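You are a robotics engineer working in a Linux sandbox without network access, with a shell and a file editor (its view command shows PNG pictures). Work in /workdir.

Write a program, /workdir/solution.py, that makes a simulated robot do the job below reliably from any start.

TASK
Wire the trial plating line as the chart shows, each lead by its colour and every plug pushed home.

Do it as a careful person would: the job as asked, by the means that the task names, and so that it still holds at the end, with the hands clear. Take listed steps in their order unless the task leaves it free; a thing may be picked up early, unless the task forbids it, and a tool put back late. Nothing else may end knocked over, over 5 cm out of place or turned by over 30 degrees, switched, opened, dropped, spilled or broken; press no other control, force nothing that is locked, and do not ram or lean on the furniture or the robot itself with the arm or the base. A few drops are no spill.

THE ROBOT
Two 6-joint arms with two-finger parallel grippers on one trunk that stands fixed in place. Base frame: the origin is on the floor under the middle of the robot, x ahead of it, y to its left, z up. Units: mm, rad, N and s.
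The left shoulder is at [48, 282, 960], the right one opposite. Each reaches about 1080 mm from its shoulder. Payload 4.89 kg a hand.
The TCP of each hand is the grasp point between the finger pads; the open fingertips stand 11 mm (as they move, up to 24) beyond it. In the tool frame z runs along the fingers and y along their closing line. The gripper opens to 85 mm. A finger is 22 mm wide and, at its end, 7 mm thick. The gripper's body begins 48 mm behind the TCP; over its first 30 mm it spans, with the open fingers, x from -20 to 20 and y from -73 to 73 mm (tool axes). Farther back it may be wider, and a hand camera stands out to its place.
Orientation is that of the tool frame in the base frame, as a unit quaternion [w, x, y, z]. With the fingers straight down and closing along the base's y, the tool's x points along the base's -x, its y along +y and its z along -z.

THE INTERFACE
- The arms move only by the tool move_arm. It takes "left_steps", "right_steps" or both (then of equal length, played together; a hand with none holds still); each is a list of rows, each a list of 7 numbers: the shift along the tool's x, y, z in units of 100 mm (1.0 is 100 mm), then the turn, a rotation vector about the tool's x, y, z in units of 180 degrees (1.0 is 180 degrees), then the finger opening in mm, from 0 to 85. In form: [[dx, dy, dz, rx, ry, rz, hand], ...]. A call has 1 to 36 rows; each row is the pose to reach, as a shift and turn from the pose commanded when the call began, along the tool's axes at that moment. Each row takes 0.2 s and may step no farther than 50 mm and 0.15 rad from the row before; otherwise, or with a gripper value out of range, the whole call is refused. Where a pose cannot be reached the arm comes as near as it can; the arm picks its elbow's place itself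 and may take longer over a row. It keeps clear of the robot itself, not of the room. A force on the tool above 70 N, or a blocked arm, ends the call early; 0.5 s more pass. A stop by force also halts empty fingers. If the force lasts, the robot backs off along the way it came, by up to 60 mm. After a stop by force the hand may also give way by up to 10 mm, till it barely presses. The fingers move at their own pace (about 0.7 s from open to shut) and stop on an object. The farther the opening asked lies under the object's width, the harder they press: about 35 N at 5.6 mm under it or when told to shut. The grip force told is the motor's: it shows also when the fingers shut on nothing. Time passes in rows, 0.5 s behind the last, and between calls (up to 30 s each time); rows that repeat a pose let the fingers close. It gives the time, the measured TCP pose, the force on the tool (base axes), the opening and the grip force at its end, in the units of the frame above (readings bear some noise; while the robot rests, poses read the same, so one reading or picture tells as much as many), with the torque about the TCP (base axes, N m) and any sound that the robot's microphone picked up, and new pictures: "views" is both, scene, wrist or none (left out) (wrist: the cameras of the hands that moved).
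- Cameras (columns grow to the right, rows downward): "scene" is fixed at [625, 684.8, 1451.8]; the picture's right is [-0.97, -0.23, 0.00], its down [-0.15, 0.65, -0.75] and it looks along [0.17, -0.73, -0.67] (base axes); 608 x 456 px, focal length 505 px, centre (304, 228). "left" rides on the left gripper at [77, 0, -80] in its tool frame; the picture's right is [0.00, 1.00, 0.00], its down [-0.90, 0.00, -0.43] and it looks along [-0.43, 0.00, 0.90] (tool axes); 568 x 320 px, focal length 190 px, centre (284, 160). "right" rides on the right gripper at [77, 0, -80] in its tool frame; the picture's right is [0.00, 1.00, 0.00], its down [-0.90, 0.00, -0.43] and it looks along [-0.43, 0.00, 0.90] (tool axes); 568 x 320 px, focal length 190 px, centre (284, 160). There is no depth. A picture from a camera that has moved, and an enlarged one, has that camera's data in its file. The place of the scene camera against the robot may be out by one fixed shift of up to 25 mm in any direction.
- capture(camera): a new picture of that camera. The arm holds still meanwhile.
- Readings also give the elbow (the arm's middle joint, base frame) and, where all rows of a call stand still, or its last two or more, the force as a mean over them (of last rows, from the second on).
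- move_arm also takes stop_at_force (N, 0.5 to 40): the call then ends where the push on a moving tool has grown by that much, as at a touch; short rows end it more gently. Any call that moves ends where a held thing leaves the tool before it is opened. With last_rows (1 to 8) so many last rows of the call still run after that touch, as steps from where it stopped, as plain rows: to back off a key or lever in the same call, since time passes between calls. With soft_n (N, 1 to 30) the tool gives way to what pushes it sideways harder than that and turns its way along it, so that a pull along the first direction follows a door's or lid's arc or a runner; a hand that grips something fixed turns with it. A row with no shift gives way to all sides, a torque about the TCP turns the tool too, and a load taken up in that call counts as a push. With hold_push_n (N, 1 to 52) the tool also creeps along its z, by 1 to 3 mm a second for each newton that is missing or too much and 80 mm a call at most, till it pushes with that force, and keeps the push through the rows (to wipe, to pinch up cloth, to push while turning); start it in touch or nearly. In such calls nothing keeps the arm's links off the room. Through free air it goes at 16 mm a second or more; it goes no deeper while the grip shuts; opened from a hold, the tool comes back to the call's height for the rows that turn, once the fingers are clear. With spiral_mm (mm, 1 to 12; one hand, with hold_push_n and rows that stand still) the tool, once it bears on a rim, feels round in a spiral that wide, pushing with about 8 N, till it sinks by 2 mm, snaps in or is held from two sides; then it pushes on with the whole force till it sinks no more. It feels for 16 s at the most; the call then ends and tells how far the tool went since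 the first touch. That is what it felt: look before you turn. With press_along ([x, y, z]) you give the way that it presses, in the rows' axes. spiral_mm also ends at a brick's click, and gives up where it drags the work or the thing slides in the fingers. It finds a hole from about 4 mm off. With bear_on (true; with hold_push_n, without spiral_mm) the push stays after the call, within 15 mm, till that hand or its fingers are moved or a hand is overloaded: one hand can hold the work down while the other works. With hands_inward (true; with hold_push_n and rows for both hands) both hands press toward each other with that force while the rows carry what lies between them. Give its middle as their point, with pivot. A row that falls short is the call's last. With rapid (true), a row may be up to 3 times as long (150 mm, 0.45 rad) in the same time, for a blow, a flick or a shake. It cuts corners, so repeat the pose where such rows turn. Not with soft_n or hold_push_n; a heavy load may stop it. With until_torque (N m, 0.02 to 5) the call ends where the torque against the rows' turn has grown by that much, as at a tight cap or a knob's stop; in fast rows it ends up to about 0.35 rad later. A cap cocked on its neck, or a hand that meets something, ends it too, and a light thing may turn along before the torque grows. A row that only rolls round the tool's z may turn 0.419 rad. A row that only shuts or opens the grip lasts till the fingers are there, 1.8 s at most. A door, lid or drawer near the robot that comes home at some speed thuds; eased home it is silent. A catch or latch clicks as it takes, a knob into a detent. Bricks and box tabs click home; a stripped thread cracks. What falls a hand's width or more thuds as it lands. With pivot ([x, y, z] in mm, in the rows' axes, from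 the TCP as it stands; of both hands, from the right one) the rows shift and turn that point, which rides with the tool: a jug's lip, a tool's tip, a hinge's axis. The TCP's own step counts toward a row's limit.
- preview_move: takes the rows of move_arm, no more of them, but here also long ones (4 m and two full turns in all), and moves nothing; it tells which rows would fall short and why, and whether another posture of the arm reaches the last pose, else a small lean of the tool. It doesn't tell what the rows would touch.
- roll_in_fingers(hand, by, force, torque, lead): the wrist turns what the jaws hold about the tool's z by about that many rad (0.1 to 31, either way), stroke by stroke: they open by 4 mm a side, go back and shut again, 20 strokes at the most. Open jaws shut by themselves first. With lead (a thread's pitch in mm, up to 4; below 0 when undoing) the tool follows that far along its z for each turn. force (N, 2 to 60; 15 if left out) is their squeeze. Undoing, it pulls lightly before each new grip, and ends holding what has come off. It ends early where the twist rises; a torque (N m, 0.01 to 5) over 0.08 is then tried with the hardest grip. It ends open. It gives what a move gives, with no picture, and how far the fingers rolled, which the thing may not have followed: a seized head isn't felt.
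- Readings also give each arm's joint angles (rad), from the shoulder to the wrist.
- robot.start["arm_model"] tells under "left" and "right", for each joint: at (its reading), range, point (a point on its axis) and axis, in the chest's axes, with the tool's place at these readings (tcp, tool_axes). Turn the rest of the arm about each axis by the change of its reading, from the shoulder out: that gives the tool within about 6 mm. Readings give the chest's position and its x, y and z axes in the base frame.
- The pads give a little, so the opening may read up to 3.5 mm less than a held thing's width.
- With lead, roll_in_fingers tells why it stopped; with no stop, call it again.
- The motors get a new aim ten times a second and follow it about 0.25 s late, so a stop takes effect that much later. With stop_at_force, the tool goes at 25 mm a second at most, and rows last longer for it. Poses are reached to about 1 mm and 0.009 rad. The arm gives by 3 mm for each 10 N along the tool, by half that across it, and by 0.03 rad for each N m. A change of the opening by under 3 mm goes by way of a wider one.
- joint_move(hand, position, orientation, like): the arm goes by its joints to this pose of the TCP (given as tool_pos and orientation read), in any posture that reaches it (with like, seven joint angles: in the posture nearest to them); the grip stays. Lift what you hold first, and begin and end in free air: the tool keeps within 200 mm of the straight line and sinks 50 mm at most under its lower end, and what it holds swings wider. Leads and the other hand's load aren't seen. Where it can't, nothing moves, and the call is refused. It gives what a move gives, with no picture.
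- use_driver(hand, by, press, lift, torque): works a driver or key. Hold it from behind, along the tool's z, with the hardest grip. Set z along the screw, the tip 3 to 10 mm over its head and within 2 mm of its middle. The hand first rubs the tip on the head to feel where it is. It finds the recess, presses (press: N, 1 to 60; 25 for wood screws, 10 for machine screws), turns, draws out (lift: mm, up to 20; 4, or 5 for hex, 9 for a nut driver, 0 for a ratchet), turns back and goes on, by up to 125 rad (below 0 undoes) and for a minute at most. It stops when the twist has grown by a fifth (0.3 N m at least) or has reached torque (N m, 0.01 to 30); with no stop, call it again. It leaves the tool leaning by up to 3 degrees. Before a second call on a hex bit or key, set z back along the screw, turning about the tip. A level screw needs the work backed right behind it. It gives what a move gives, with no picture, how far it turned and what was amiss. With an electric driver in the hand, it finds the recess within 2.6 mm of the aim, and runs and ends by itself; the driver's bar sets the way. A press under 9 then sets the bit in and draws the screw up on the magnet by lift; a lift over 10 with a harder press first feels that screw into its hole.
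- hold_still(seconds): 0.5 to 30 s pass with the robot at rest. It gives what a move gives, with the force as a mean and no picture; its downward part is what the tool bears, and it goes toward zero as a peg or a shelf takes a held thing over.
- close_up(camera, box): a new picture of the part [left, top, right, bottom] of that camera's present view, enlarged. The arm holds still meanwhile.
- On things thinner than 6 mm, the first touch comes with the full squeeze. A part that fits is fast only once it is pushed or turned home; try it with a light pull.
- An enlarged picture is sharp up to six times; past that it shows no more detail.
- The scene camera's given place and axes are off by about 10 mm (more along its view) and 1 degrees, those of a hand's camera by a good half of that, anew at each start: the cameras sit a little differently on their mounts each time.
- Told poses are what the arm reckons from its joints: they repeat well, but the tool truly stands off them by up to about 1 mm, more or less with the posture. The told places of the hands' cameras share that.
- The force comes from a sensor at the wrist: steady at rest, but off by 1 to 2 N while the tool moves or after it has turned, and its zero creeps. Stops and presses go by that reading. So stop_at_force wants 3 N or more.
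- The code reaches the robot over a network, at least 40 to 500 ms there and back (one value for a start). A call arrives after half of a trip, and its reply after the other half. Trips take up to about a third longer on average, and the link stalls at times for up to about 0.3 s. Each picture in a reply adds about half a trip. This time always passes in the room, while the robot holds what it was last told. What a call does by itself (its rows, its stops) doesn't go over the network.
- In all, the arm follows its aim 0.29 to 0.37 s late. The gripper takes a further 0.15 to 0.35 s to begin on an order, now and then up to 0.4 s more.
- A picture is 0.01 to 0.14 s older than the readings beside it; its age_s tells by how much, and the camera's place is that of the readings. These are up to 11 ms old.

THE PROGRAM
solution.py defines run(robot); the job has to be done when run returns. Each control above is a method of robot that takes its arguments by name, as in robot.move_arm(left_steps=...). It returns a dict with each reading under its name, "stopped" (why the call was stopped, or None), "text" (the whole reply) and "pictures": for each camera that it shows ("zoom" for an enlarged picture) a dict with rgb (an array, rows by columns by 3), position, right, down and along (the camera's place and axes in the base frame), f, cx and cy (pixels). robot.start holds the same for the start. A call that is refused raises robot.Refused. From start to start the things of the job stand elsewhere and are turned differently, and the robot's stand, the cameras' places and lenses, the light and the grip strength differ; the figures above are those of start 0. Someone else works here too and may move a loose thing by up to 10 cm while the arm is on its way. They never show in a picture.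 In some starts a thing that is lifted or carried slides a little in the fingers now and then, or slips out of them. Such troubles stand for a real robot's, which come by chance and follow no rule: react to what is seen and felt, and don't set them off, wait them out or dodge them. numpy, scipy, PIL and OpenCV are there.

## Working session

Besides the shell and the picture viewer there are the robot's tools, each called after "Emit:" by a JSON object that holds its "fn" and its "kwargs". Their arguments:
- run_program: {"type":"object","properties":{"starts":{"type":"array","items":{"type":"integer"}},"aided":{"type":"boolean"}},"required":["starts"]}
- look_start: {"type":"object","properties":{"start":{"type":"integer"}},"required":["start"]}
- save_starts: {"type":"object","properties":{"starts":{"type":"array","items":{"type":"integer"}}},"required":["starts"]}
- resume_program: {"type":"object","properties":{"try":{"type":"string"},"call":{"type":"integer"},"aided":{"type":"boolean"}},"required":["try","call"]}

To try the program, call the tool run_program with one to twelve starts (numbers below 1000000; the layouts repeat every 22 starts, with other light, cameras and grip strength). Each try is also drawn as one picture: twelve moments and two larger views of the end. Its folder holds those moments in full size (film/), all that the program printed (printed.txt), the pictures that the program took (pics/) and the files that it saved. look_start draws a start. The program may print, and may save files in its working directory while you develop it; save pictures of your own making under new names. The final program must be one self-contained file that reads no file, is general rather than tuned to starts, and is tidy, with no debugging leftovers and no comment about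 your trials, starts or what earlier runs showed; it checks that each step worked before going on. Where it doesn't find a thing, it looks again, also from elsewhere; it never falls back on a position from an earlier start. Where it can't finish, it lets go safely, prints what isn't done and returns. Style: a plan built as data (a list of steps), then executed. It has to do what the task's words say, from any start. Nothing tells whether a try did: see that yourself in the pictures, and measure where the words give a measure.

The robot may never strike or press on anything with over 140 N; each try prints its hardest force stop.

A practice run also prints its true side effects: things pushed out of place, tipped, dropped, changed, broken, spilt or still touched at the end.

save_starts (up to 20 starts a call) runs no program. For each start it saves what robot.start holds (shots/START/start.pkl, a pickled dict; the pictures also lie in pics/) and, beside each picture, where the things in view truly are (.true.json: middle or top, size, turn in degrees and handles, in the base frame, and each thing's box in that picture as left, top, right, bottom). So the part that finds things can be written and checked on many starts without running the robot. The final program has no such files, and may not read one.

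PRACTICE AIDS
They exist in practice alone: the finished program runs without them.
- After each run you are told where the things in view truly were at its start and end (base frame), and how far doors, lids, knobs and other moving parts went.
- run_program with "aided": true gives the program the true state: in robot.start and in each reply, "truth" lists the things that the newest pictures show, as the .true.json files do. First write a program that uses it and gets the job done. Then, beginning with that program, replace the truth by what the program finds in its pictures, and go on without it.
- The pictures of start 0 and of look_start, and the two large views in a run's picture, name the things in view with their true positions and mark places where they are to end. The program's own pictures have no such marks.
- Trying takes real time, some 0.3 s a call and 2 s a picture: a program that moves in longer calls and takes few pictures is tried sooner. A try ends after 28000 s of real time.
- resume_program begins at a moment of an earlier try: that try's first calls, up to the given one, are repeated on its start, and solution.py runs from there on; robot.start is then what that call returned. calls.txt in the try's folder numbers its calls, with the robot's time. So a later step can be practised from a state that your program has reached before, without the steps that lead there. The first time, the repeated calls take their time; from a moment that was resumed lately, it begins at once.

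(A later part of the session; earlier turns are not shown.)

View /workdir/v/a.png

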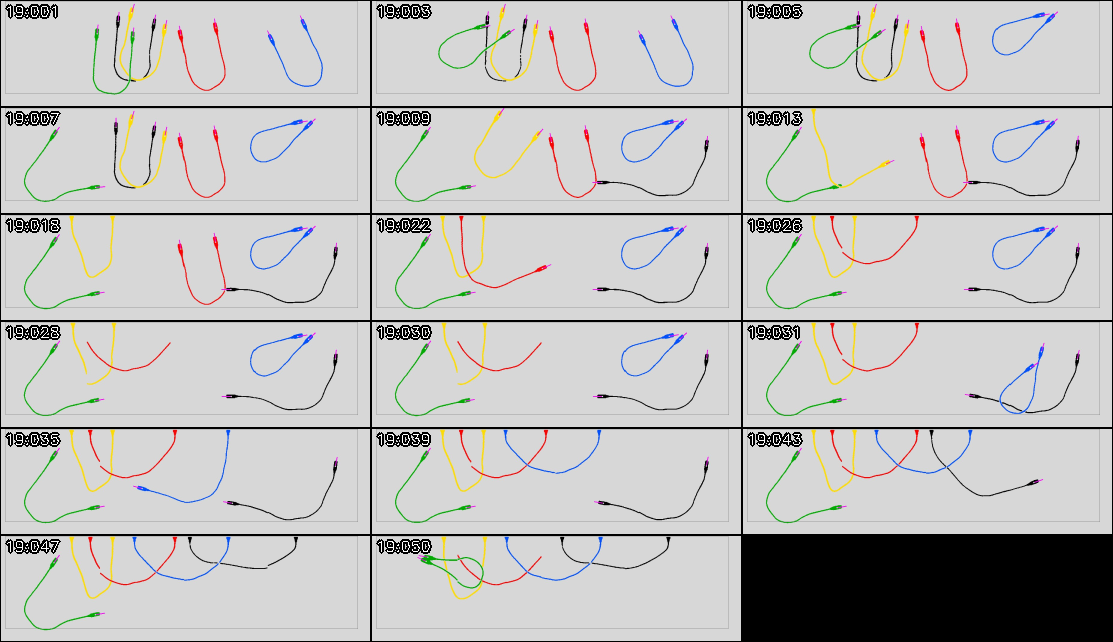

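```bash
cd /workdir && wc -l src/*.py && cat src/10_head.py src/20_rig.py
```

```text
  164 src/10_head.py
  113 src/20_rig.py
  148 src/30_bench.py
  276 src/40_leads.py
   95 src/50_hand.py
  382 src/60_job.py
  412 src/70_plan.py
   68 src/90_dev.py
 1658 total
"""Wire the trial plating line as its chart shows.

The hand cameras are calibrated, the row of sockets is found and the chart is read. From these
a plan of steps is built, one for each plug, and executed. A plug is found, picked up, measured
in the fingers, lined up with its socket and pushed till it snaps home.

Lengths are in mm, angles in degrees. Once the sockets are found, places are in the bench frame:
x points into the instruments' fronts (0 on them), y to the left, z up from the bench top.
"""
import itertools
from collections import Counter
from dataclasses import dataclass, replace
from operator import itemgetter

import cv2
import numpy as np
from scipy.optimize import least_squares
from scipy.spatial.transform import Rotation

cv2.setNumThreads(1)

SIDE = {"left": 1, "right": -1}
OTHER = {"left": "right", "right": "left"}
COLOURS = ("red", "yellow", "green", "blue", "black")
X, Y, Z = np.eye(3)

# A plug along its axis, from the middle of its body, and the lead that joins two plugs.
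PIN_TIP, BODY_HALF, CONE_END = 31.0, 15.0, -25.0
BODY_RADIUS, CABLE_RADIUS = 6.5, 2.0
PLUG_PARTS = (((15.0, 1.8), (29.3, 1.8), (30.8, 1.1)),   # pin, as (place along, radius)
              ((-14.2, 6.5), (11.7, 6.5), (15.0, 5.2)),  # body
              ((-25.0, 2.9), (-15.0, 4.6)),              # cone
              ((-33.0, 2.0), (-25.0, 2.0)))              # the start of the cable
CABLE_LENGTH = 420.0
# The sockets.
SOCKET_COUNT, SOCKET_HEIGHT, RING_RADIUS, HOLE_RADIUS = 10, 45.0, 10.0, 2.7
INSTRUMENT_HEIGHT = 180.0
# The hand. It leans back by TILT, so that its body stays clear of the instruments.
CAMERA_IN_TOOL = np.array([77.0, 0.0, -80.0])
CAMERA_AXIS = np.array([-0.43, 0.0, 0.903])
TILT = 20.0
FINGERTIP = 24.0
PLUG_IN_HAND = np.array([9.0, 0.0, -20.5])
HAND_BOXES = (((0, 0, -12), (11, 22, 36)), ((0, 0, -50), (20, 70, 30)),   # (middle, half sizes)
              ((0, 0, -120), (42, 55, 40)), ((77, 0, -90), (26, 45, 22)))
WIDE, AJAR, SHUT = 85.0, 22.0, 0.0
# The left arm, from the chest: its first axis, upper arm and forearm together, and the wrist.
ARM_BASE = np.array([60.0, 420.0, 0.0])
ARM_LENGTH, WRIST_ASIDE, WRIST_LINK, HAND_LENGTH = 817.0, 134.0, 100.0, 242.0
# The height at which a plug is brought to its socket, and that at which its lead hangs free.
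CARRY_HEIGHT, HANGING_HEIGHT = 72.0, 550.0
# A pull of this many newtons means that a cable has caught.
CAUGHT = 6.0
# The first looks of the left hand, as (aside, distance, yaw, tilt, spin), and a picture's middle.
LOOKS = ((220, 450, 0, 10, 0), (150, 340, -35, 15, 0), (200, 380, -15, 20, 40),
         (200, 320, 0, -5, 0), (240, 340, 10, 18, -40), (330, 340, 25, 15, 0))
MIDDLE = (142, 60, 426, 220)
# What it counts for in a plan to move a whole lead once more, and the most attempts for a lead.
MOVING, ATTEMPTS = 100.0, 20


class Trouble(Exception):
    """A step did not work."""


class Stuck(Exception):
    """Going on would do harm."""


# ------------------------------------------------------------------------------------ geometry

def turn(axis, degrees):
    return Rotation.from_rotvec(np.radians(degrees) * np.asarray(axis, float)).as_matrix()


def heading(yaw):
    angle = np.radians(yaw)
    return np.stack([np.cos(angle), np.sin(angle), np.zeros_like(angle)], -1)


def yaw_of(vector):
    return np.degrees(np.arctan2(vector[1], vector[0]))


def wrap(degrees):
    return (degrees + 180.0) % 360.0 - 180.0


def norm(vectors):
    return np.linalg.norm(vectors, axis=-1)


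def unit(vectors):
    return vectors / np.maximum(norm(vectors), 1e-9)[..., None]


def swing(start, end):
    """The turn from one pose to another, as a rotation vector."""
    return Rotation.from_matrix(end[1] @ start[1].T).as_rotvec(degrees=True)


def between(start, end, share):
    return start[0] + share * (end[0] - start[0]), turn(swing(start, end), share) @ start[1]


def tool_axes(yaw, tilt):
    """Fingers down and swung toward the heading by tilt, the camera behind them."""
    return turn(Z, yaw) @ turn(Y, 180.0 - tilt)


def camera_at(place, axes):
    """The tool pose that has its camera at this place."""
    return np.asarray(place, float) - axes @ CAMERA_IN_TOOL, axes


def looking_at(target, distance, yaw, tilt, spin=0.0):
    """The tool pose whose camera looks at the target from this far."""
    axes = tool_axes(yaw, tilt) @ turn(CAMERA_AXIS, spin)
    return camera_at(target - distance * (axes @ CAMERA_AXIS), axes)


def box_around(centre, half_sizes):
    return centre + np.array(list(itertools.product((-1.0, 1.0), repeat=3))) * half_sizes


def grid(origin, down, across, rows, columns):
    """The points of a plane, as the pixels of a picture of it."""
    return (np.asarray(origin, np.float32)
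            + np.arange(rows, dtype=np.float32)[:, None, None] * np.asarray(down, np.float32)
            + np.arange(columns, dtype=np.float32)[None, :, None] * np.asarray(across, np.float32))


def sample(image, pixels):
    pixels = np.ascontiguousarray(pixels, np.float32)
    return cv2.remap(image, pixels, None, cv2.INTER_LINEAR, borderMode=cv2.BORDER_REPLICATE)


@dataclass
class View:
    """A picture with its camera; the columns of axes are its right, down and along."""
    hand: str
    rgb: np.ndarray
    place: np.ndarray
    axes: np.ndarray
    f: float
    centre: np.ndarray

    def pixels(self, points):
        local = (points - self.place) @ self.axes
        return self.centre + self.f * local[..., :2] / np.maximum(local[..., 2:], 1.0)

    def rays(self, pixels):
        flat = (pixels - self.centre) / self.f
        return unit(np.concatenate([flat, np.ones_like(flat[..., :1])], -1) @ self.axes.T)

    def shows(self, pixels):
        return ((pixels >= 0) & (pixels <= np.array(self.rgb.shape[1::-1]) - 1)).all(-1)

    def corrected(self, mount):
        """With the camera's mounting error (a shift and a turn in its own axes) taken out."""
        return replace(self, place=self.place + self.axes @ mount[:3],
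                       axes=self.axes @ turn(mount[3:], 1.0))


# ----------------------------------------------------------------------------------- the robot

class Rig:
    """Moves the arms and takes pictures, in the bench frame."""

    def __init__(self, robot):
        self.robot = robot
        self.state = robot.start
        self.origin, self.axes = np.zeros(3), np.eye(3)
        self.mount = {hand: np.zeros(6) for hand in SIDE}
        self.opening = {hand: WIDE for hand in SIDE}
        self.lens = {hand: robot.start["pictures"][hand] for hand in SIDE}
        self.told_offset = {hand: camera_at(self.lens[hand]["position"], self.pose(hand)[1])[0]
                            - self.pose(hand)[0] for hand in SIDE}

    def pose(self, hand):
        w, x, y, z = self.state[hand + "_orientation"]
        return (self.axes.T @ (self.state[hand + "_tool_pos"] - self.origin),
                self.axes.T @ Rotation.from_quat([x, y, z, w]).as_matrix())

    def gap(self, hand):
        return self.state[hand + "_finger_gap"]

    def force(self, hand):
        return self.axes.T @ self.state[hand + "_ft_force"]

    def heard(self, sound):
        return sound in str(self.state.get("heard", ""))

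    def shoulder(self, hand):
        place = self.robot.start["chest position"] + ARM_BASE * [1, SIDE[hand], 1]
        return self.axes.T @ (place - self.origin)

    def reaches(self, hand, pose):
        """Whether the arm gets its tool to this pose with some length to spare."""
        along = pose[1][:, 2]
        wrist = pose[0] - HAND_LENGTH * along - self.shoulder(hand)
        yaw = yaw_of(wrist) + SIDE[hand] * np.degrees(np.arcsin(WRIST_ASIDE / norm(wrist[:2])))
        link = WRIST_LINK * unit(np.cross(along, heading(yaw + 90.0)))
        return np.hypot((wrist - link) @ heading(yaw), wrist[2] - link[2]) < ARM_LENGTH - 15.0

    def play(self, rows, **options):
        self.state = self.robot.move_arm(
            **{hand + "_steps": np.array(steps, float).tolist() for hand, steps in rows.items()},
            **options)
        dev_reply(self)#DEV
        return self.state["stopped"]

    def path(self, hand, way, step):
        """A list of poses cut into rows, from where the hand is."""
        path = []
        for start, end in zip([self.pose(hand), *way], way):
            count = np.ceil(max(norm(end[0] - start[0]) / step, norm(swing(start, end)) / 7.5, 1))
            path += [between(start, end, (k + 1) / count) for k in range(int(count))]
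        return path

    def move(self, ways, step=45.0, **options):
        """Takes each hand through its list of poses. Gives why it was stopped, or None."""
        paths = {hand: self.path(hand, way, step) for hand, way in ways.items()}
        length = max(map(len, paths.values()))
        for part in np.array_split(np.arange(length), -(-length // 36)):
            rows = {}
            for hand, path in paths.items():
                here, axes = self.pose(hand)
                rows[hand] = [[*(axes.T @ (place - here) / 100.0),
                               *(Rotation.from_matrix(axes.T @ aim).as_rotvec() / np.pi),
                               self.opening[hand]]
                              for place, aim in (path[min(k, len(path) - 1)] for k in part)]
            if self.play(rows, **options) or "out of reach" in self.state["text"]:
                break
        return self.state["stopped"]

    def check_place(self, hand, pose, slack):
        if norm(self.pose(hand)[0] - pose[0]) > slack:
            raise Trouble(f"the {hand} hand fell short of its place")

    def go(self, ways, step=45.0, slack=6.0):
        """A move that nothing should stop."""
        if stopped := self.move(ways, step):
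            raise Trouble(stopped)
        for hand, way in ways.items():
            self.check_place(hand, way[-1], slack)

    def grip(self, hand, opening):
        self.opening[hand] = opening
        self.play({hand: [[0, 0, 0, 0, 0, 0, opening]]})

    def picture(self, hand, box=None):
        """A picture from a hand's camera, or the enlarged part of it within the box."""
        if box is None:
            shot = self.robot.capture(camera=hand)["pictures"][hand]
        else:
            shot = self.robot.close_up(camera=hand, box=[int(v) for v in box])["pictures"]["zoom"]
        axes = Rotation.from_matrix(np.c_[shot["right"], shot["down"], shot["along"]]).as_matrix()
        place = shot["position"] - self.told_offset[hand] - self.origin
        view = View(hand, np.asarray(shot["rgb"], np.uint8), self.axes.T @ place, self.axes.T @ axes,
                    shot["f"], np.array([shot["cx"], shot["cy"]]) - 0.5)
        return view.corrected(self.mount[hand])

    def picture_of(self, hand, points):
        """An enlarged picture that just holds these points."""
        place, axes = self.pose(hand)
        lens = self.lens[hand]
        camera = View(hand, lens["rgb"], place + axes @ CAMERA_IN_TOOL,
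                      axes @ np.c_[Y, np.cross(CAMERA_AXIS, Y), CAMERA_AXIS],
                      lens["f"], np.array([lens["cx"], lens["cy"]])).corrected(self.mount[hand])
        whole = np.array(camera.rgb.shape[1::-1])
        pixels = np.clip(camera.pixels(np.asarray(points, float)), 0, whole)
        size = whole * np.clip((np.ptp(pixels, axis=0) / whole).max(), 1 / 6, 1)
        corner = np.clip((pixels.min(0) + pixels.max(0) - size) / 2, 0, whole - size)
        return self.picture(hand, np.round([*corner, *(corner + size)]))
```

```bash
cd /workdir && cat src/30_bench.py
```

```text
# ------------------------------------------------------------ cameras, sockets and the chart

def matched_features(views):
    """Rows of (view, view, its ray, its ray) for the features that two standpoints both show."""
    sift = cv2.SIFT_create(900, contrastThreshold=0.03, enable_precise_upscale=True)
    rays, marks = {}, {}
    for index, view in enumerate(views):
        keys, found = sift.detectAndCompute(cv2.cvtColor(view.rgb, cv2.COLOR_RGB2GRAY), None)
        fine = [k for k, key in enumerate(keys) if key.size < 12]
        if len(fine) > 10:
            flat = (np.array([keys[k].pt for k in fine]) - view.centre) / view.f
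            rays[index], marks[index] = np.c_[flat, np.ones(len(flat))], found[fine]
    matches = []
    for i, j in itertools.combinations(rays, 2):
        if norm(views[i].place - views[j].place) > 40.0:
            matches += [[i, j, *rays[i][best.queryIdx], *rays[j][best.trainIdx]]
                        for best, second in cv2.BFMatcher().knnMatch(marks[i], marks[j], 2)
                        if best.distance < 0.75 * second.distance]
    return np.array(matches).reshape(-1, 8)


def calibrate(views):
    """A hand camera's mounting error, and the places of the features that gave it."""
    matches = matched_features(views)
    places, axes, focal = (np.array([getattr(view, name) for view in views])
                           for name in ("place", "axes", "f"))

    def sight_lines(mount, rows):
        true_places, true_axes = places + axes @ mount[:3], axes @ turn(mount[3:], 1.0)
        for index, ray in ((rows[:, 0], rows[:, 2:5]), (rows[:, 1], rows[:, 5:])):
            index = index.astype(int)
            yield (true_places[index], unit(np.einsum("nij,nj->ni", true_axes[index], ray)),
                   focal[index])

    def misses(mount, rows):
        (a, ray_a, f_a), (b, ray_b, f_b) = sight_lines(mount, rows)
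        normal_a, normal_b = np.cross(b - a, ray_a), np.cross(b - a, ray_b)
        return (normal_a * ray_b).sum(1) / np.hypot(norm(normal_a) / f_b, norm(normal_b) / f_a)

    mount = np.zeros(6)
    for limit in (15.0, 2.0):
        good = matches[abs(misses(mount, matches)) < limit]
        if len(good) < 300:
            raise Trouble("too little is seen to calibrate a camera")
        mount = least_squares(misses, mount, args=(good,), loss="cauchy", f_scale=limit / 5).x
    (a, ray_a, _), (b, ray_b, _) = sight_lines(mount, good)
    normal = np.cross(ray_a, ray_b)
    depth = (np.cross(b - a, ray_b) * normal).sum(1) / (norm(normal) ** 2 + 1e-12)
    return mount, (a + depth[:, None] * ray_a)[(norm(normal) > 0.2) & (depth > 150) & (depth < 900)]


def upright_plane(points):
    """The upright plane that holds the most points: their middle, and the way left along it."""
    best = points[:0]
    for ahead in heading(np.arange(-30.0, 30.1, 0.25)):
        depth = points @ ahead
        ranked = np.sort(depth)
        start = ranked[np.argmax(np.searchsorted(ranked, ranked + 5.0) - np.arange(len(ranked)))]
        best = max(best, points[(depth >= start) & (depth <= start + 5.0)], key=len)
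    left = unit(np.array([np.polyfit(best[:, 1], best[:, 0], 1)[0], 1.0, 0.0]))
    ends = np.percentile((best - best.mean(0)) @ left, [1, 99])
    return best.mean(0) + ends.mean() * left, left


def roundness(rgb, radius):
    """For each pixel, the share of the pattern within the radius that is rings about it."""
    image = rgb[..., 0].astype(np.float32) - 128.0
    distance = norm(np.moveaxis(np.mgrid[-radius:radius + 1, -radius:radius + 1], 0, -1))

    def total(values, kernel):
        return cv2.filter2D(values, -1, kernel.astype(np.float32))

    def energy(kernel):
        return total(image, kernel) ** 2 / float(kernel.sum())

    disc = distance < radius + 0.5
    level = energy(disc)
    rings = sum(energy(np.round(distance) == r) for r in range(radius + 1))
    return (rings - level) / (total(image ** 2, disc) - level + 20.0 * float(disc.sum()))


def peaks(score, radius, least):
    """The local maxima as (row, column), to a fraction of a pixel, the highest first."""
    top = (score == cv2.dilate(score, np.ones((2 * radius + 1,) * 2))) & (score > least)
    found = []
    for row, column in sorted(np.argwhere(top[1:-1, 1:-1]) + 1, key=lambda at: -score[tuple(at)]):
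        lines = np.array([score[row - 1:row + 2, column], score[row, column - 1:column + 2]])
        found.append([row, column] + lines @ [-0.5, 0, 0.5] / (lines @ [-1, 2, -1] + 1e-9))
    return found


def find_sockets(views, points):
    """The sockets from left to right, as rings on the plane of the instruments' fronts."""
    middle, left = upright_plane(points)
    scale, spots = 0.6, []
    for view in views:
        corner = middle + ((view.place - middle) @ left + 180.0) * left + 100.0 * Z
        pixels = view.pixels(grid(corner, -scale * Z, -scale * left, 330, 600))
        score = roundness(cv2.GaussianBlur(sample(view.rgb, pixels), (0, 0), 0.8),
                          round((RING_RADIUS + 2.0) / scale))
        whole = view.shows(pixels - 15) & view.shows(pixels + 15)
        spots += [corner - scale * (row * Z + column * left)
                  for row, column in peaks(score * whole, 12, 0.64)]
    spots = np.reshape(sorted(spots, key=lambda spot: -spot @ left), (-1, 3))
    spots = spots[abs(spots[:, 2] - np.median(np.r_[spots[:, 2], middle[2]])) < 6.0]
    groups = np.split(spots, np.flatnonzero(np.diff(spots @ left) < -RING_RADIUS) + 1)
    if len(groups) != SOCKET_COUNT:
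        raise Trouble(f"{len(groups)} sockets are seen, not {SOCKET_COUNT}")
    return np.array([np.median(group, axis=0) for group in groups])


def ink_colour(rgb):
    """The name of a printed colour, given relative to the paper's."""
    hue, saturation, value = cv2.cvtColor(np.float32([[rgb]]), cv2.COLOR_RGB2HSV)[0, 0]
    if saturation * value < 0.15:
        return "black" if value < 0.6 else None
    hues = {"red": 0.0, "yellow": 52.0, "green": 135.0, "blue": 222.0}
    return min(hues, key=lambda colour: abs(wrap(hues[colour] - hue)))


def read_chart(view):
    """The colour of the wire that leaves each of the chart's terminals, from left to right.

    The chart's terminals stand in the order of the sockets. Just under them, a level line
    crosses all the wires, which show as evenly spaced narrow strokes on the paper.
    """
    middle = view.rays(np.array(view.rgb.shape[1::-1]) / 2.0)
    down = np.cross(Y, unit(middle * [1, 0, 1]))
    plane = grid(view.place + view.f * middle - 160 * down + 284 * Y, down, -Y / 2, 320, 1136)
    image = cv2.blur(sample(view.rgb, view.pixels(plane)).astype(np.float32), (3, 3)) + 1.0
    ink = image / cv2.morphologyEx(image, cv2.MORPH_CLOSE, np.ones((1, 31)))
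    readings = []
    for line in ink:
        darkest = line.min(1)
        edges = np.flatnonzero(np.diff(np.r_[0, darkest < 0.65, 0])).reshape(-1, 2)
        strokes = [a + darkest[a:b].argmin() for a, b in edges]
        for first in range(len(strokes) - SOCKET_COUNT + 1):
            row = strokes[first:first + SOCKET_COUNT]
            if np.diff(row).max() < 1.6 * np.diff(row).min():
                colours = tuple(ink_colour(line[at]) for at in row)
                if all(colours.count(colour) == 2 for colour in COLOURS):
                    readings.append(colours)
    best = max(readings, key=readings.count, default=None)
    if readings.count(best) < 4:
        raise Trouble("the chart can't be read")
    return best
```

```bash
cd /workdir && cat src/40_leads.py src/50_hand.py
```

```text
# ----------------------------------------------------------------------------- leads and plugs

@dataclass(eq=False)
class Plug:
    """The middle of a plug's body, and the way that its pin points."""
    colour: str
    centre: np.ndarray
    axis: np.ndarray

    @property
    def yaw(self):
        return yaw_of(self.axis)

    @property
    def pitch(self):
        return np.degrees(np.arcsin(self.axis[2]))

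    @property
    def axes(self):
        return turn(Z, self.yaw) @ turn(Y, -self.pitch)

    @property
    def hovering(self):
        return replace(self, centre=np.r_[self.centre[:2], CARRY_HEIGHT])

    def along(self, distance):
        return self.centre + distance * self.axis

    def moved(self, shift):
        return replace(self, centre=self.centre + shift)

    def carried(self, place, axes):
        return Plug(self.colour, place + axes @ self.centre, axes @ self.axis)

    def relative_to(self, place, axes):
        return self.carried(-axes.T @ place, axes.T)


def disc(radius):
    return cv2.getStructuringElement(cv2.MORPH_ELLIPSE, (2 * int(radius) + 1,) * 2)


def grown(mask, radius):
    return cv2.dilate(mask.astype(np.uint8), disc(radius)) > 0


def distance_from(mask):
    return cv2.distanceTransform((~mask).astype(np.uint8), cv2.DIST_L2, 5)


def tints(rgb, wood):
    """A picture's brightness, redness and blueness, as logarithms against the bench top's."""
    image = cv2.GaussianBlur(rgb.astype(np.float32), (0, 0), 0.8) + 8.0
    red, level, blue = np.moveaxis(np.log(image / np.float32(wood + 8.0)), -1, 0)
    return level, red - level, blue - level


def colour_masks(level, red, blue):
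    """Where each lead's colour shows."""
    masks = {"red": red > 0.48,
             "green": (red < -0.42) & (blue < 0.15),
             "blue": (blue > 0.6) & (red < -0.25)}
    masks["yellow"] = (blue + 0.8 * red < -0.36) & (blue < -0.2) & ~grown(masks["green"], 2)
    masks["black"] = ((level < -0.5) & (blue - red - 0.25 * level > 0.28)
                      & ~grown(masks["green"] | masks["blue"], 2))
    return masks


class Map:
    """The leads on a part of the bench as seen from above, one pixel to the mm."""
    HEIGHT = 6.0

    def __init__(self, views, wood, low, high):
        self.low = np.round(low[:2])
        shape = tuple((np.round(high[:2]) - self.low).astype(int))
        self.plane = grid([*self.low, self.HEIGHT], X, Y, *shape)
        self.masks = {name: np.zeros(shape, bool) for name in (*COLOURS, "sheen", "wood", "front", "end")}
        least = np.full(shape, np.inf)
        for view in views:
            pixels = view.pixels(self.plane)
            aside = abs(self.plane[..., 1] - view.place[1])
            use = view.shows(pixels) & (aside < least) & (self.plane[..., 0] < -3.0)
            least[use] = aside[use]
            level, red, blue = tints(view.rgb, wood[view.hand])
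            masks = colour_masks(level, red, blue)
            window = np.ones((int(26.0 * view.f / view.place[2]) | 1,) * 2)
            masks["black"] &= level < cv2.morphologyEx(level, cv2.MORPH_CLOSE, window) - 0.4
            masks["sheen"] = (level < -0.12) & (blue - red > 0.22)
            masks["wood"] = (abs(red) < 0.13) & (abs(blue) < 0.2)
            masks["end"], _, masks["front"] = np.moveaxis(edge_image(view.rgb, 1.0) > 0.05, -1, 0)
            for name, mask in masks.items():
                self.masks[name][use] = sample(mask.astype(np.float32), pixels)[use] > 0.5
        self.wood, self.front_edges, self.end_edges = map(self.masks.pop, ("wood", "front", "end"))
        self.masks["black"] |= (self.masks.pop("sheen") & grown(self.masks["black"], 7)
                                & ~grown(self.others("black"), 3))
        for colour, mask in self.masks.items():
            depth = distance_from(~mask)
            self.masks[colour] = grown(depth > 1.0, 1) & ~grown(depth > 15.0, 22)

    def keep_to_bench(self, least):
        """Drops what lies beyond the bench's ends, which are at least this far from the middle.

        Gives the right front and left back corners of its top.
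        """
        edges = grown(self.end_edges & ~grown(self.others("black"), 6), 3)
        wood, edges = (layer[-280:, 1:-1].mean(0) for layer in (self.wood, edges | ~self.wood))
        outer = abs(self.plane[0, 1:-1, 1]) > least
        beyond = np.flatnonzero(np.r_[True, outer & ((wood < 0.08) | (edges > 0.93)), True])
        middle = np.searchsorted(beyond, len(wood) // 2)
        right, left = beyond[middle - 1] + 8, beyond[middle] - 8
        front = self.front_edges[:-150, right:left].mean(1).argmax()
        for mask in self.masks.values():
            mask[:, :right] = mask[:, left:] = False
            pieces = cv2.connectedComponents(grown(mask, 6).astype(np.uint8))[1]
            mask &= np.isin(pieces, np.unique(pieces[front + 15:]))
        return self.plane[front, right], self.plane[-1, left]

    def at(self, layer, points):
        """A layer's values at these points, and 0 outside the map."""
        index = np.round(points[..., :2] - self.low).astype(int)
        inside = ((index >= 0) & (index < layer.shape)).all(-1)
        return layer[tuple(np.moveaxis(index * inside[..., None], -1, 0))] * inside

    def points(self, colour):
        return self.plane[self.masks[colour]]

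    def others(self, colour):
        return np.any([mask for name, mask in self.masks.items() if name != colour], axis=0)

    def room(self, colour, own=()):
        """For each place, how far it is from any lead, leaving out this lead's given points."""
        taken = self.masks[colour].astype(np.uint8)
        for point in own:
            cv2.circle(taken, np.round(point[1::-1] - self.low[::-1]).astype(int), 11, 0, -1)
        return distance_from(self.others(colour) | (taken > 0))

    def finger_room(self, room, spot):
        """The least room under and between the fingertips, when they stand ajar about a spot."""
        points = grid([-12.0, -13.0, 0.0], 3.0 * X, 3.25 * Y, 9, 9)
        return self.at(room, spot.centre + points @ turn(Z, spot.yaw).T).min()

    def plugs(self, colour):
        """The plugs of this colour, the clearest first."""
        own, others = self.masks[colour], grown(self.others(colour), 1)
        spots = self.plane[grown(distance_from(~own) > 3.0, 5) & (distance_from(~(own | others)) > 4.2)
                           & (cv2.blur(np.float32(self.wood), (61, 61)) > 0.2)]
        spots = spots[::1 + len(spots) // 1500].astype(float)
        body = [(a, b) for a in range(-13, 14, 2) for b in (-4.3, 0, 4.3)]
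        tail = [(-18, -3), (-18, 3), (-21, -2), (-21, 2), (-24, 0), (-28, 0), (-33, 0), (-38, 0)]
        sides = [(a, b) for a in range(-26, 14, 4) for b in (-9.5, 9.5)] + [(-28, -5.5), (-28, 5.5)]
        ahead = [(a, b) for a in (18.5, 21) for b in (-5, -3.3, 3.3, 5)] + [(35, 0), (39, 0)]
        shown = np.maximum(own, 0.7 * others).astype(np.float32)
        parts = (shown, body, 0.7), (shown, tail, 0.3), (own, sides, -0.5), (own, ahead, -0.3)
        yaws = np.arange(-180.0, 180.0, 5.0)
        scores = np.array([sum(weight * self.at(layer, spots[:, None, :2]
                                                + part @ turn(Z, yaw)[:2, :2].T).mean(1)
                               for layer, part, weight in parts) for yaw in yaws])
        found = []
        while scores.size and scores.max() > 0.78:
            which, spot = np.unravel_index(scores.argmax(), scores.shape)
            found.append(Plug(colour, spots[spot], heading(yaws[which])))
            offset = abs((spots - spots[spot]) @ turn(Z, yaws[which]))
            scores[:, (offset[:, 0] < 26.0) & (offset[:, 1] < 9.0)] = 0.0
        return found

    def ends(self, colour):
        """Where a lead is last seen before it ends or leaves the view, as if plugs began there."""
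        own = self.masks[colour]
        weight = disc(30).astype(np.float32)
        total, *moments = (cv2.filter2D(own.astype(np.float32), -1, np.float32(weight * factor),
                                        borderType=cv2.BORDER_CONSTANT)
                           for factor in (1.0, *np.mgrid[-30:31, -30:31]))
        outward = -np.dstack([*moments, 0.0 * total]) / np.maximum(total, 90.0)[..., None]
        spots = [tuple(np.round(at).astype(int)) for at in peaks(norm(outward) * own, 20, 11.0)]
        return [Plug(colour, self.plane[at] - CONE_END * unit(outward[at]), unit(outward[at]))
                for at in spots]

    def cable_from(self, plug):
        """Points 10 mm apart along a plug and on along its cable, as far as that can be followed."""
        own = self.masks[plug.colour]
        shown = cv2.GaussianBlur(np.float32(own + 0.3 * self.others(plug.colour)), (0, 0), 1.5)
        points, yaw = [plug.along(at) for at in (10.0, 0.0, -10.0, -20.0)], plug.yaw + 180.0
        bends = np.arange(-45.0, 46.0, 5.0)
        while len(points) < 26:
            probes = points[-1] + heading(yaw + bends)[:, None] * np.arange(6.0, 17.0, 2.0)[:, None]
            support = self.at(shown, probes).mean(1) - 0.002 * abs(bends)
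            if support.max() < 0.12:
                break
            yaw += bends[support.argmax()]
            points.append(points[-1] + 10.0 * heading(yaw))
        return np.array(points)

    def lies_on(self, upper, lower):
        """Whether at some crossing the one lead runs on unbroken and cuts the other in two."""
        meeting = grown(grown(self.masks[upper], 4) & self.masks[lower], 6)
        count, crossing = cv2.connectedComponents(meeting.astype(np.uint8))

        def pieces(colour, number):
            part = (self.masks[colour] & (crossing == number)).astype(np.uint8)
            return (cv2.connectedComponentsWithStats(part)[2][1:, cv2.CC_STAT_AREA] >= 8).sum()

        return any(pieces(lower, number) > pieces(upper, number) for number in range(1, count))


def plug_outline(view, plug):
    """Points on a plug's outline, in the plug's own axes, and the picture's outward way at each."""
    angles = np.radians(np.arange(0.0, 360.0, 22.5))[:, None]
    ring = np.cos(angles) * Y + np.sin(angles) * Z
    points, normals, hulls = [], [], []
    for ends in PLUG_PARTS:
        corners = np.concatenate([at * X + radius * ring for at, radius in ends])
        pixels = view.pixels(plug.centre + corners @ plug.axes.T)
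        order = cv2.convexHull(pixels.astype(np.float32), returnPoints=False)[:, 0]
        outward = unit((pixels[np.roll(order, -1)] - pixels[order]) @ [[0, -1], [1, 0]])
        hulls.append((outward, (pixels[order] * outward).sum(1)))
        for a, b, normal in zip(corners[order], corners[np.roll(order, -1)], outward):
            count = int(np.ceil(norm(b - a) / 1.5))
            points += [a + (k + 0.5) / count * (b - a) for k in range(count)]
            normals += [normal] * count
    points, normals = np.array(points), np.array(normals)
    pixels = view.pixels(plug.centre + points @ plug.axes.T)
    free = np.all([(pixels @ outward.T - limit).max(1) > -0.3 for outward, limit in hulls], axis=0)
    free &= points[:, 0] > CONE_END - 4.0
    return points[free], normals[free]


def edge_image(rgb, blur):
    """How sharply the picture changes across each direction, as a tensor (xx, 2 xy, yy)."""
    image = np.log(cv2.GaussianBlur(rgb.astype(np.float32), (0, 0), 1.0) + 15.0)
    dx, dy = (cv2.Sobel(image, -1, *order, scale=0.125) for order in ((1, 0), (0, 1)))
    tensor = np.dstack([(dx * dx).sum(-1), 2.0 * (dx * dy).sum(-1), (dy * dy).sum(-1)])
    return cv2.GaussianBlur(tensor / (tensor[..., :1] + tensor[..., 2:] + 0.1 ** 2), (0, 0), blur)


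def fit_plug(guess, views, wood, spread):
    """Fits a plug's outline to the pictures. Gives the plug and the share of outline that fits.

    spread is how far it may well be from the guess: along, aside, up (mm), in pitch and in yaw.
    The search draws poses by chance, round by round nearer to the best ones.
    """
    layers = []
    for view in views:
        scale = view.f / norm(guess.centre - view.place)
        mask = colour_masks(*tints(view.rgb, wood[view.hand]))[guess.colour].astype(np.float32)
        layers.append((view, scale, cv2.GaussianBlur(mask, (0, 0), 0.7 * scale),
                       edge_image(view.rgb, 0.25 * scale)))

    def poses(changes):
        turns = Rotation.from_rotvec(np.radians(changes[:, 3:] @ [Y, Z])).as_matrix()
        return guess.centre + changes[:, :3] @ guess.axes.T, guess.axes @ turns

    def agreement(plug, changes):
        centres, axes = poses(changes)
        shares = []
        for view, scale, mask, edges in layers:
            points, normals = plug_outline(view, plug)
            pixels = view.pixels(centres[:, None] + points @ axes.transpose(0, 2, 1))
            inside, outside = (sample(mask, pixels + d * scale * normals) for d in (-1.3, 1.3))
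            sharp = (sample(edges, pixels) * normals[:, [0, 0, 1]] * normals[:, [0, 1, 1]]).sum(-1)
            coloured = (inside - outside) * (points[:, 0] < BODY_HALF + 0.1)
            shares.append(((0.7 * sharp + 0.5 * coloured) * view.shows(pixels)).mean(1))
        return np.mean(shares, axis=0)

    chance = np.random.default_rng(0)
    plug, best = guess, np.zeros((1, 5))
    changes = chance.normal(size=(2500, 5)) * spread
    for _ in range(12):
        changes = np.r_[best, changes]
        scores = agreement(plug, changes) - 0.004 * ((changes / spread) ** 2).sum(1)
        best = changes[np.argsort(-scores)[:30]]
        (centre,), (axes,) = poses(best[:1])
        plug = Plug(guess.colour, centre, axes[:, 0])
        a, b, c = best[chance.integers(len(best), size=(3, 300))]
        changes = a + 0.6 * (b - c) + 0.02 * chance.normal(size=a.shape) * spread
    return plug, agreement(plug, best[:1])[0]

# ------------------------------------------------------------------------------ poses of a hand

def grasp_pose(plug):
    """The tool pose that has the plug's body between the fingertips."""
    return plug.centre - plug.axes @ PLUG_IN_HAND, plug.axes @ tool_axes(0.0, TILT)


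def pinch_pose(spot):
    """The tool pose that has the fingertips flat on the bench about a cable."""
    return np.r_[spot.centre[:2], FINGERTIP], tool_axes(spot.yaw, 0.0)


def backed_off(pose, distance):
    return pose[0] - distance * pose[1][:, 2], pose[1]


def shifted(pose, shift):
    return pose[0] + shift, pose[1]


def overlooking(plug):
    """The tool pose whose camera looks at the plug along the way that the fingers will come."""
    axes = tool_axes(plug.yaw, TILT)
    return camera_at(plug.centre - 280.0 * axes[:, 2], axes)


def grip_frame(pose):
    """The frame of a hand in which a well-gripped plug points along x."""
    return pose[0], pose[1] @ tool_axes(0.0, TILT).T


def holding(held, plug):
    """The tool pose that brings the held plug to where the given one is."""
    frame = plug.axes @ held.axes.T
    return plug.centre - frame @ held.centre, frame @ tool_axes(0.0, TILT)


def aloft(plug, spot, height, shoulder):
    """The plug with its cable end this high, and its cable hanging over a spot.

    The higher it is, the more it points up and away from the shoulder, which the arm reaches best.
    """
    share = np.clip((height - CARRY_HEIGHT) / 320.0, 0.0, 1.0)
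    yaw = plug.yaw + share * (yaw_of(spot - shoulder) - plug.yaw)
    axis = turn(Z, yaw) @ turn(Y, -60.0 * share) @ X
    end = np.r_[spot[:2], height] + 16.0 * share * heading(yaw)
    return Plug(plug.colour, end - CONE_END * axis, axis)


def lifting_way(plug, spot, shoulder):
    """The way of a plug that peels its lead off the bench, ending over the lead's other end."""
    return [aloft(plug, plug.centre + share * (spot - plug.centre) - back * X, height, shoulder)
            for share, back, height in ((0.1, 30.0, 160.0), (0.5, 15.0, 300.0), (1.0, 0.0, 420.0),
                                        (1.0, 0.0, HANGING_HEIGHT))]


def laying_way(plug, curve, shoulder):
    """The way of a plug that lays its hanging lead along a curve, from the far pin's tip on."""
    laid = 10.0 * np.arange(len(curve) - 9)
    heights = CABLE_LENGTH + 45.0 - laid + np.minimum(0.45 * laid, 38.0)
    return [aloft(plug, spot, height, shoulder)
            for spot, height in [(curve[-1], HANGING_HEIGHT), *zip(curve[::-2], heights[::2])]]


def bows():
    """The curves in which a lead is laid behind its plug, as points 10 mm apart."""
    lengths = np.arange(0.0, CABLE_LENGTH + 30.0, 10.0)
    stretches = ((0, 140), (0, 260), (0, 400), (50, 140), (50, 280), (100, 140), (100, 280),
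                 (150, 160), (220, 140))
    yaws = [180.0 + bend * np.clip((lengths - start) / span, 0.0, 1.0)
            for bend in range(-180, 181, 10) for start, span in stretches]
    return CONE_END * X + np.cumsum(10.0 * heading(np.array(yaws)), axis=1)


def behind(plug, curves):
    return np.r_[plug.centre[:2], BODY_RADIUS] + curves @ turn(Z, plug.yaw).T


def clears_instruments(pose):
    corners = np.concatenate([box_around(np.array(centre), size) for centre, size in HAND_BOXES])
    corners = pose[0] + corners @ pose[1].T
    return corners[corners[:, 2] < INSTRUMENT_HEIGHT, 0].max(initial=-np.inf) < -2.0


def dragged(chain, shifts):
    """Where a chain of points 10 mm apart ends up when its last point is drawn by each shift."""
    chains = np.repeat(chain[None], len(shifts), axis=0)
    for _ in range(16):
        chains[:, -1] += shifts / 16
        for k in range(len(chain) - 2, -1, -1):
            link = chains[:, k] - chains[:, k + 1]
            chains[:, k] = chains[:, k + 1] + unit(link) * np.minimum(norm(link), 10.0)[:, None]
    return chains
```

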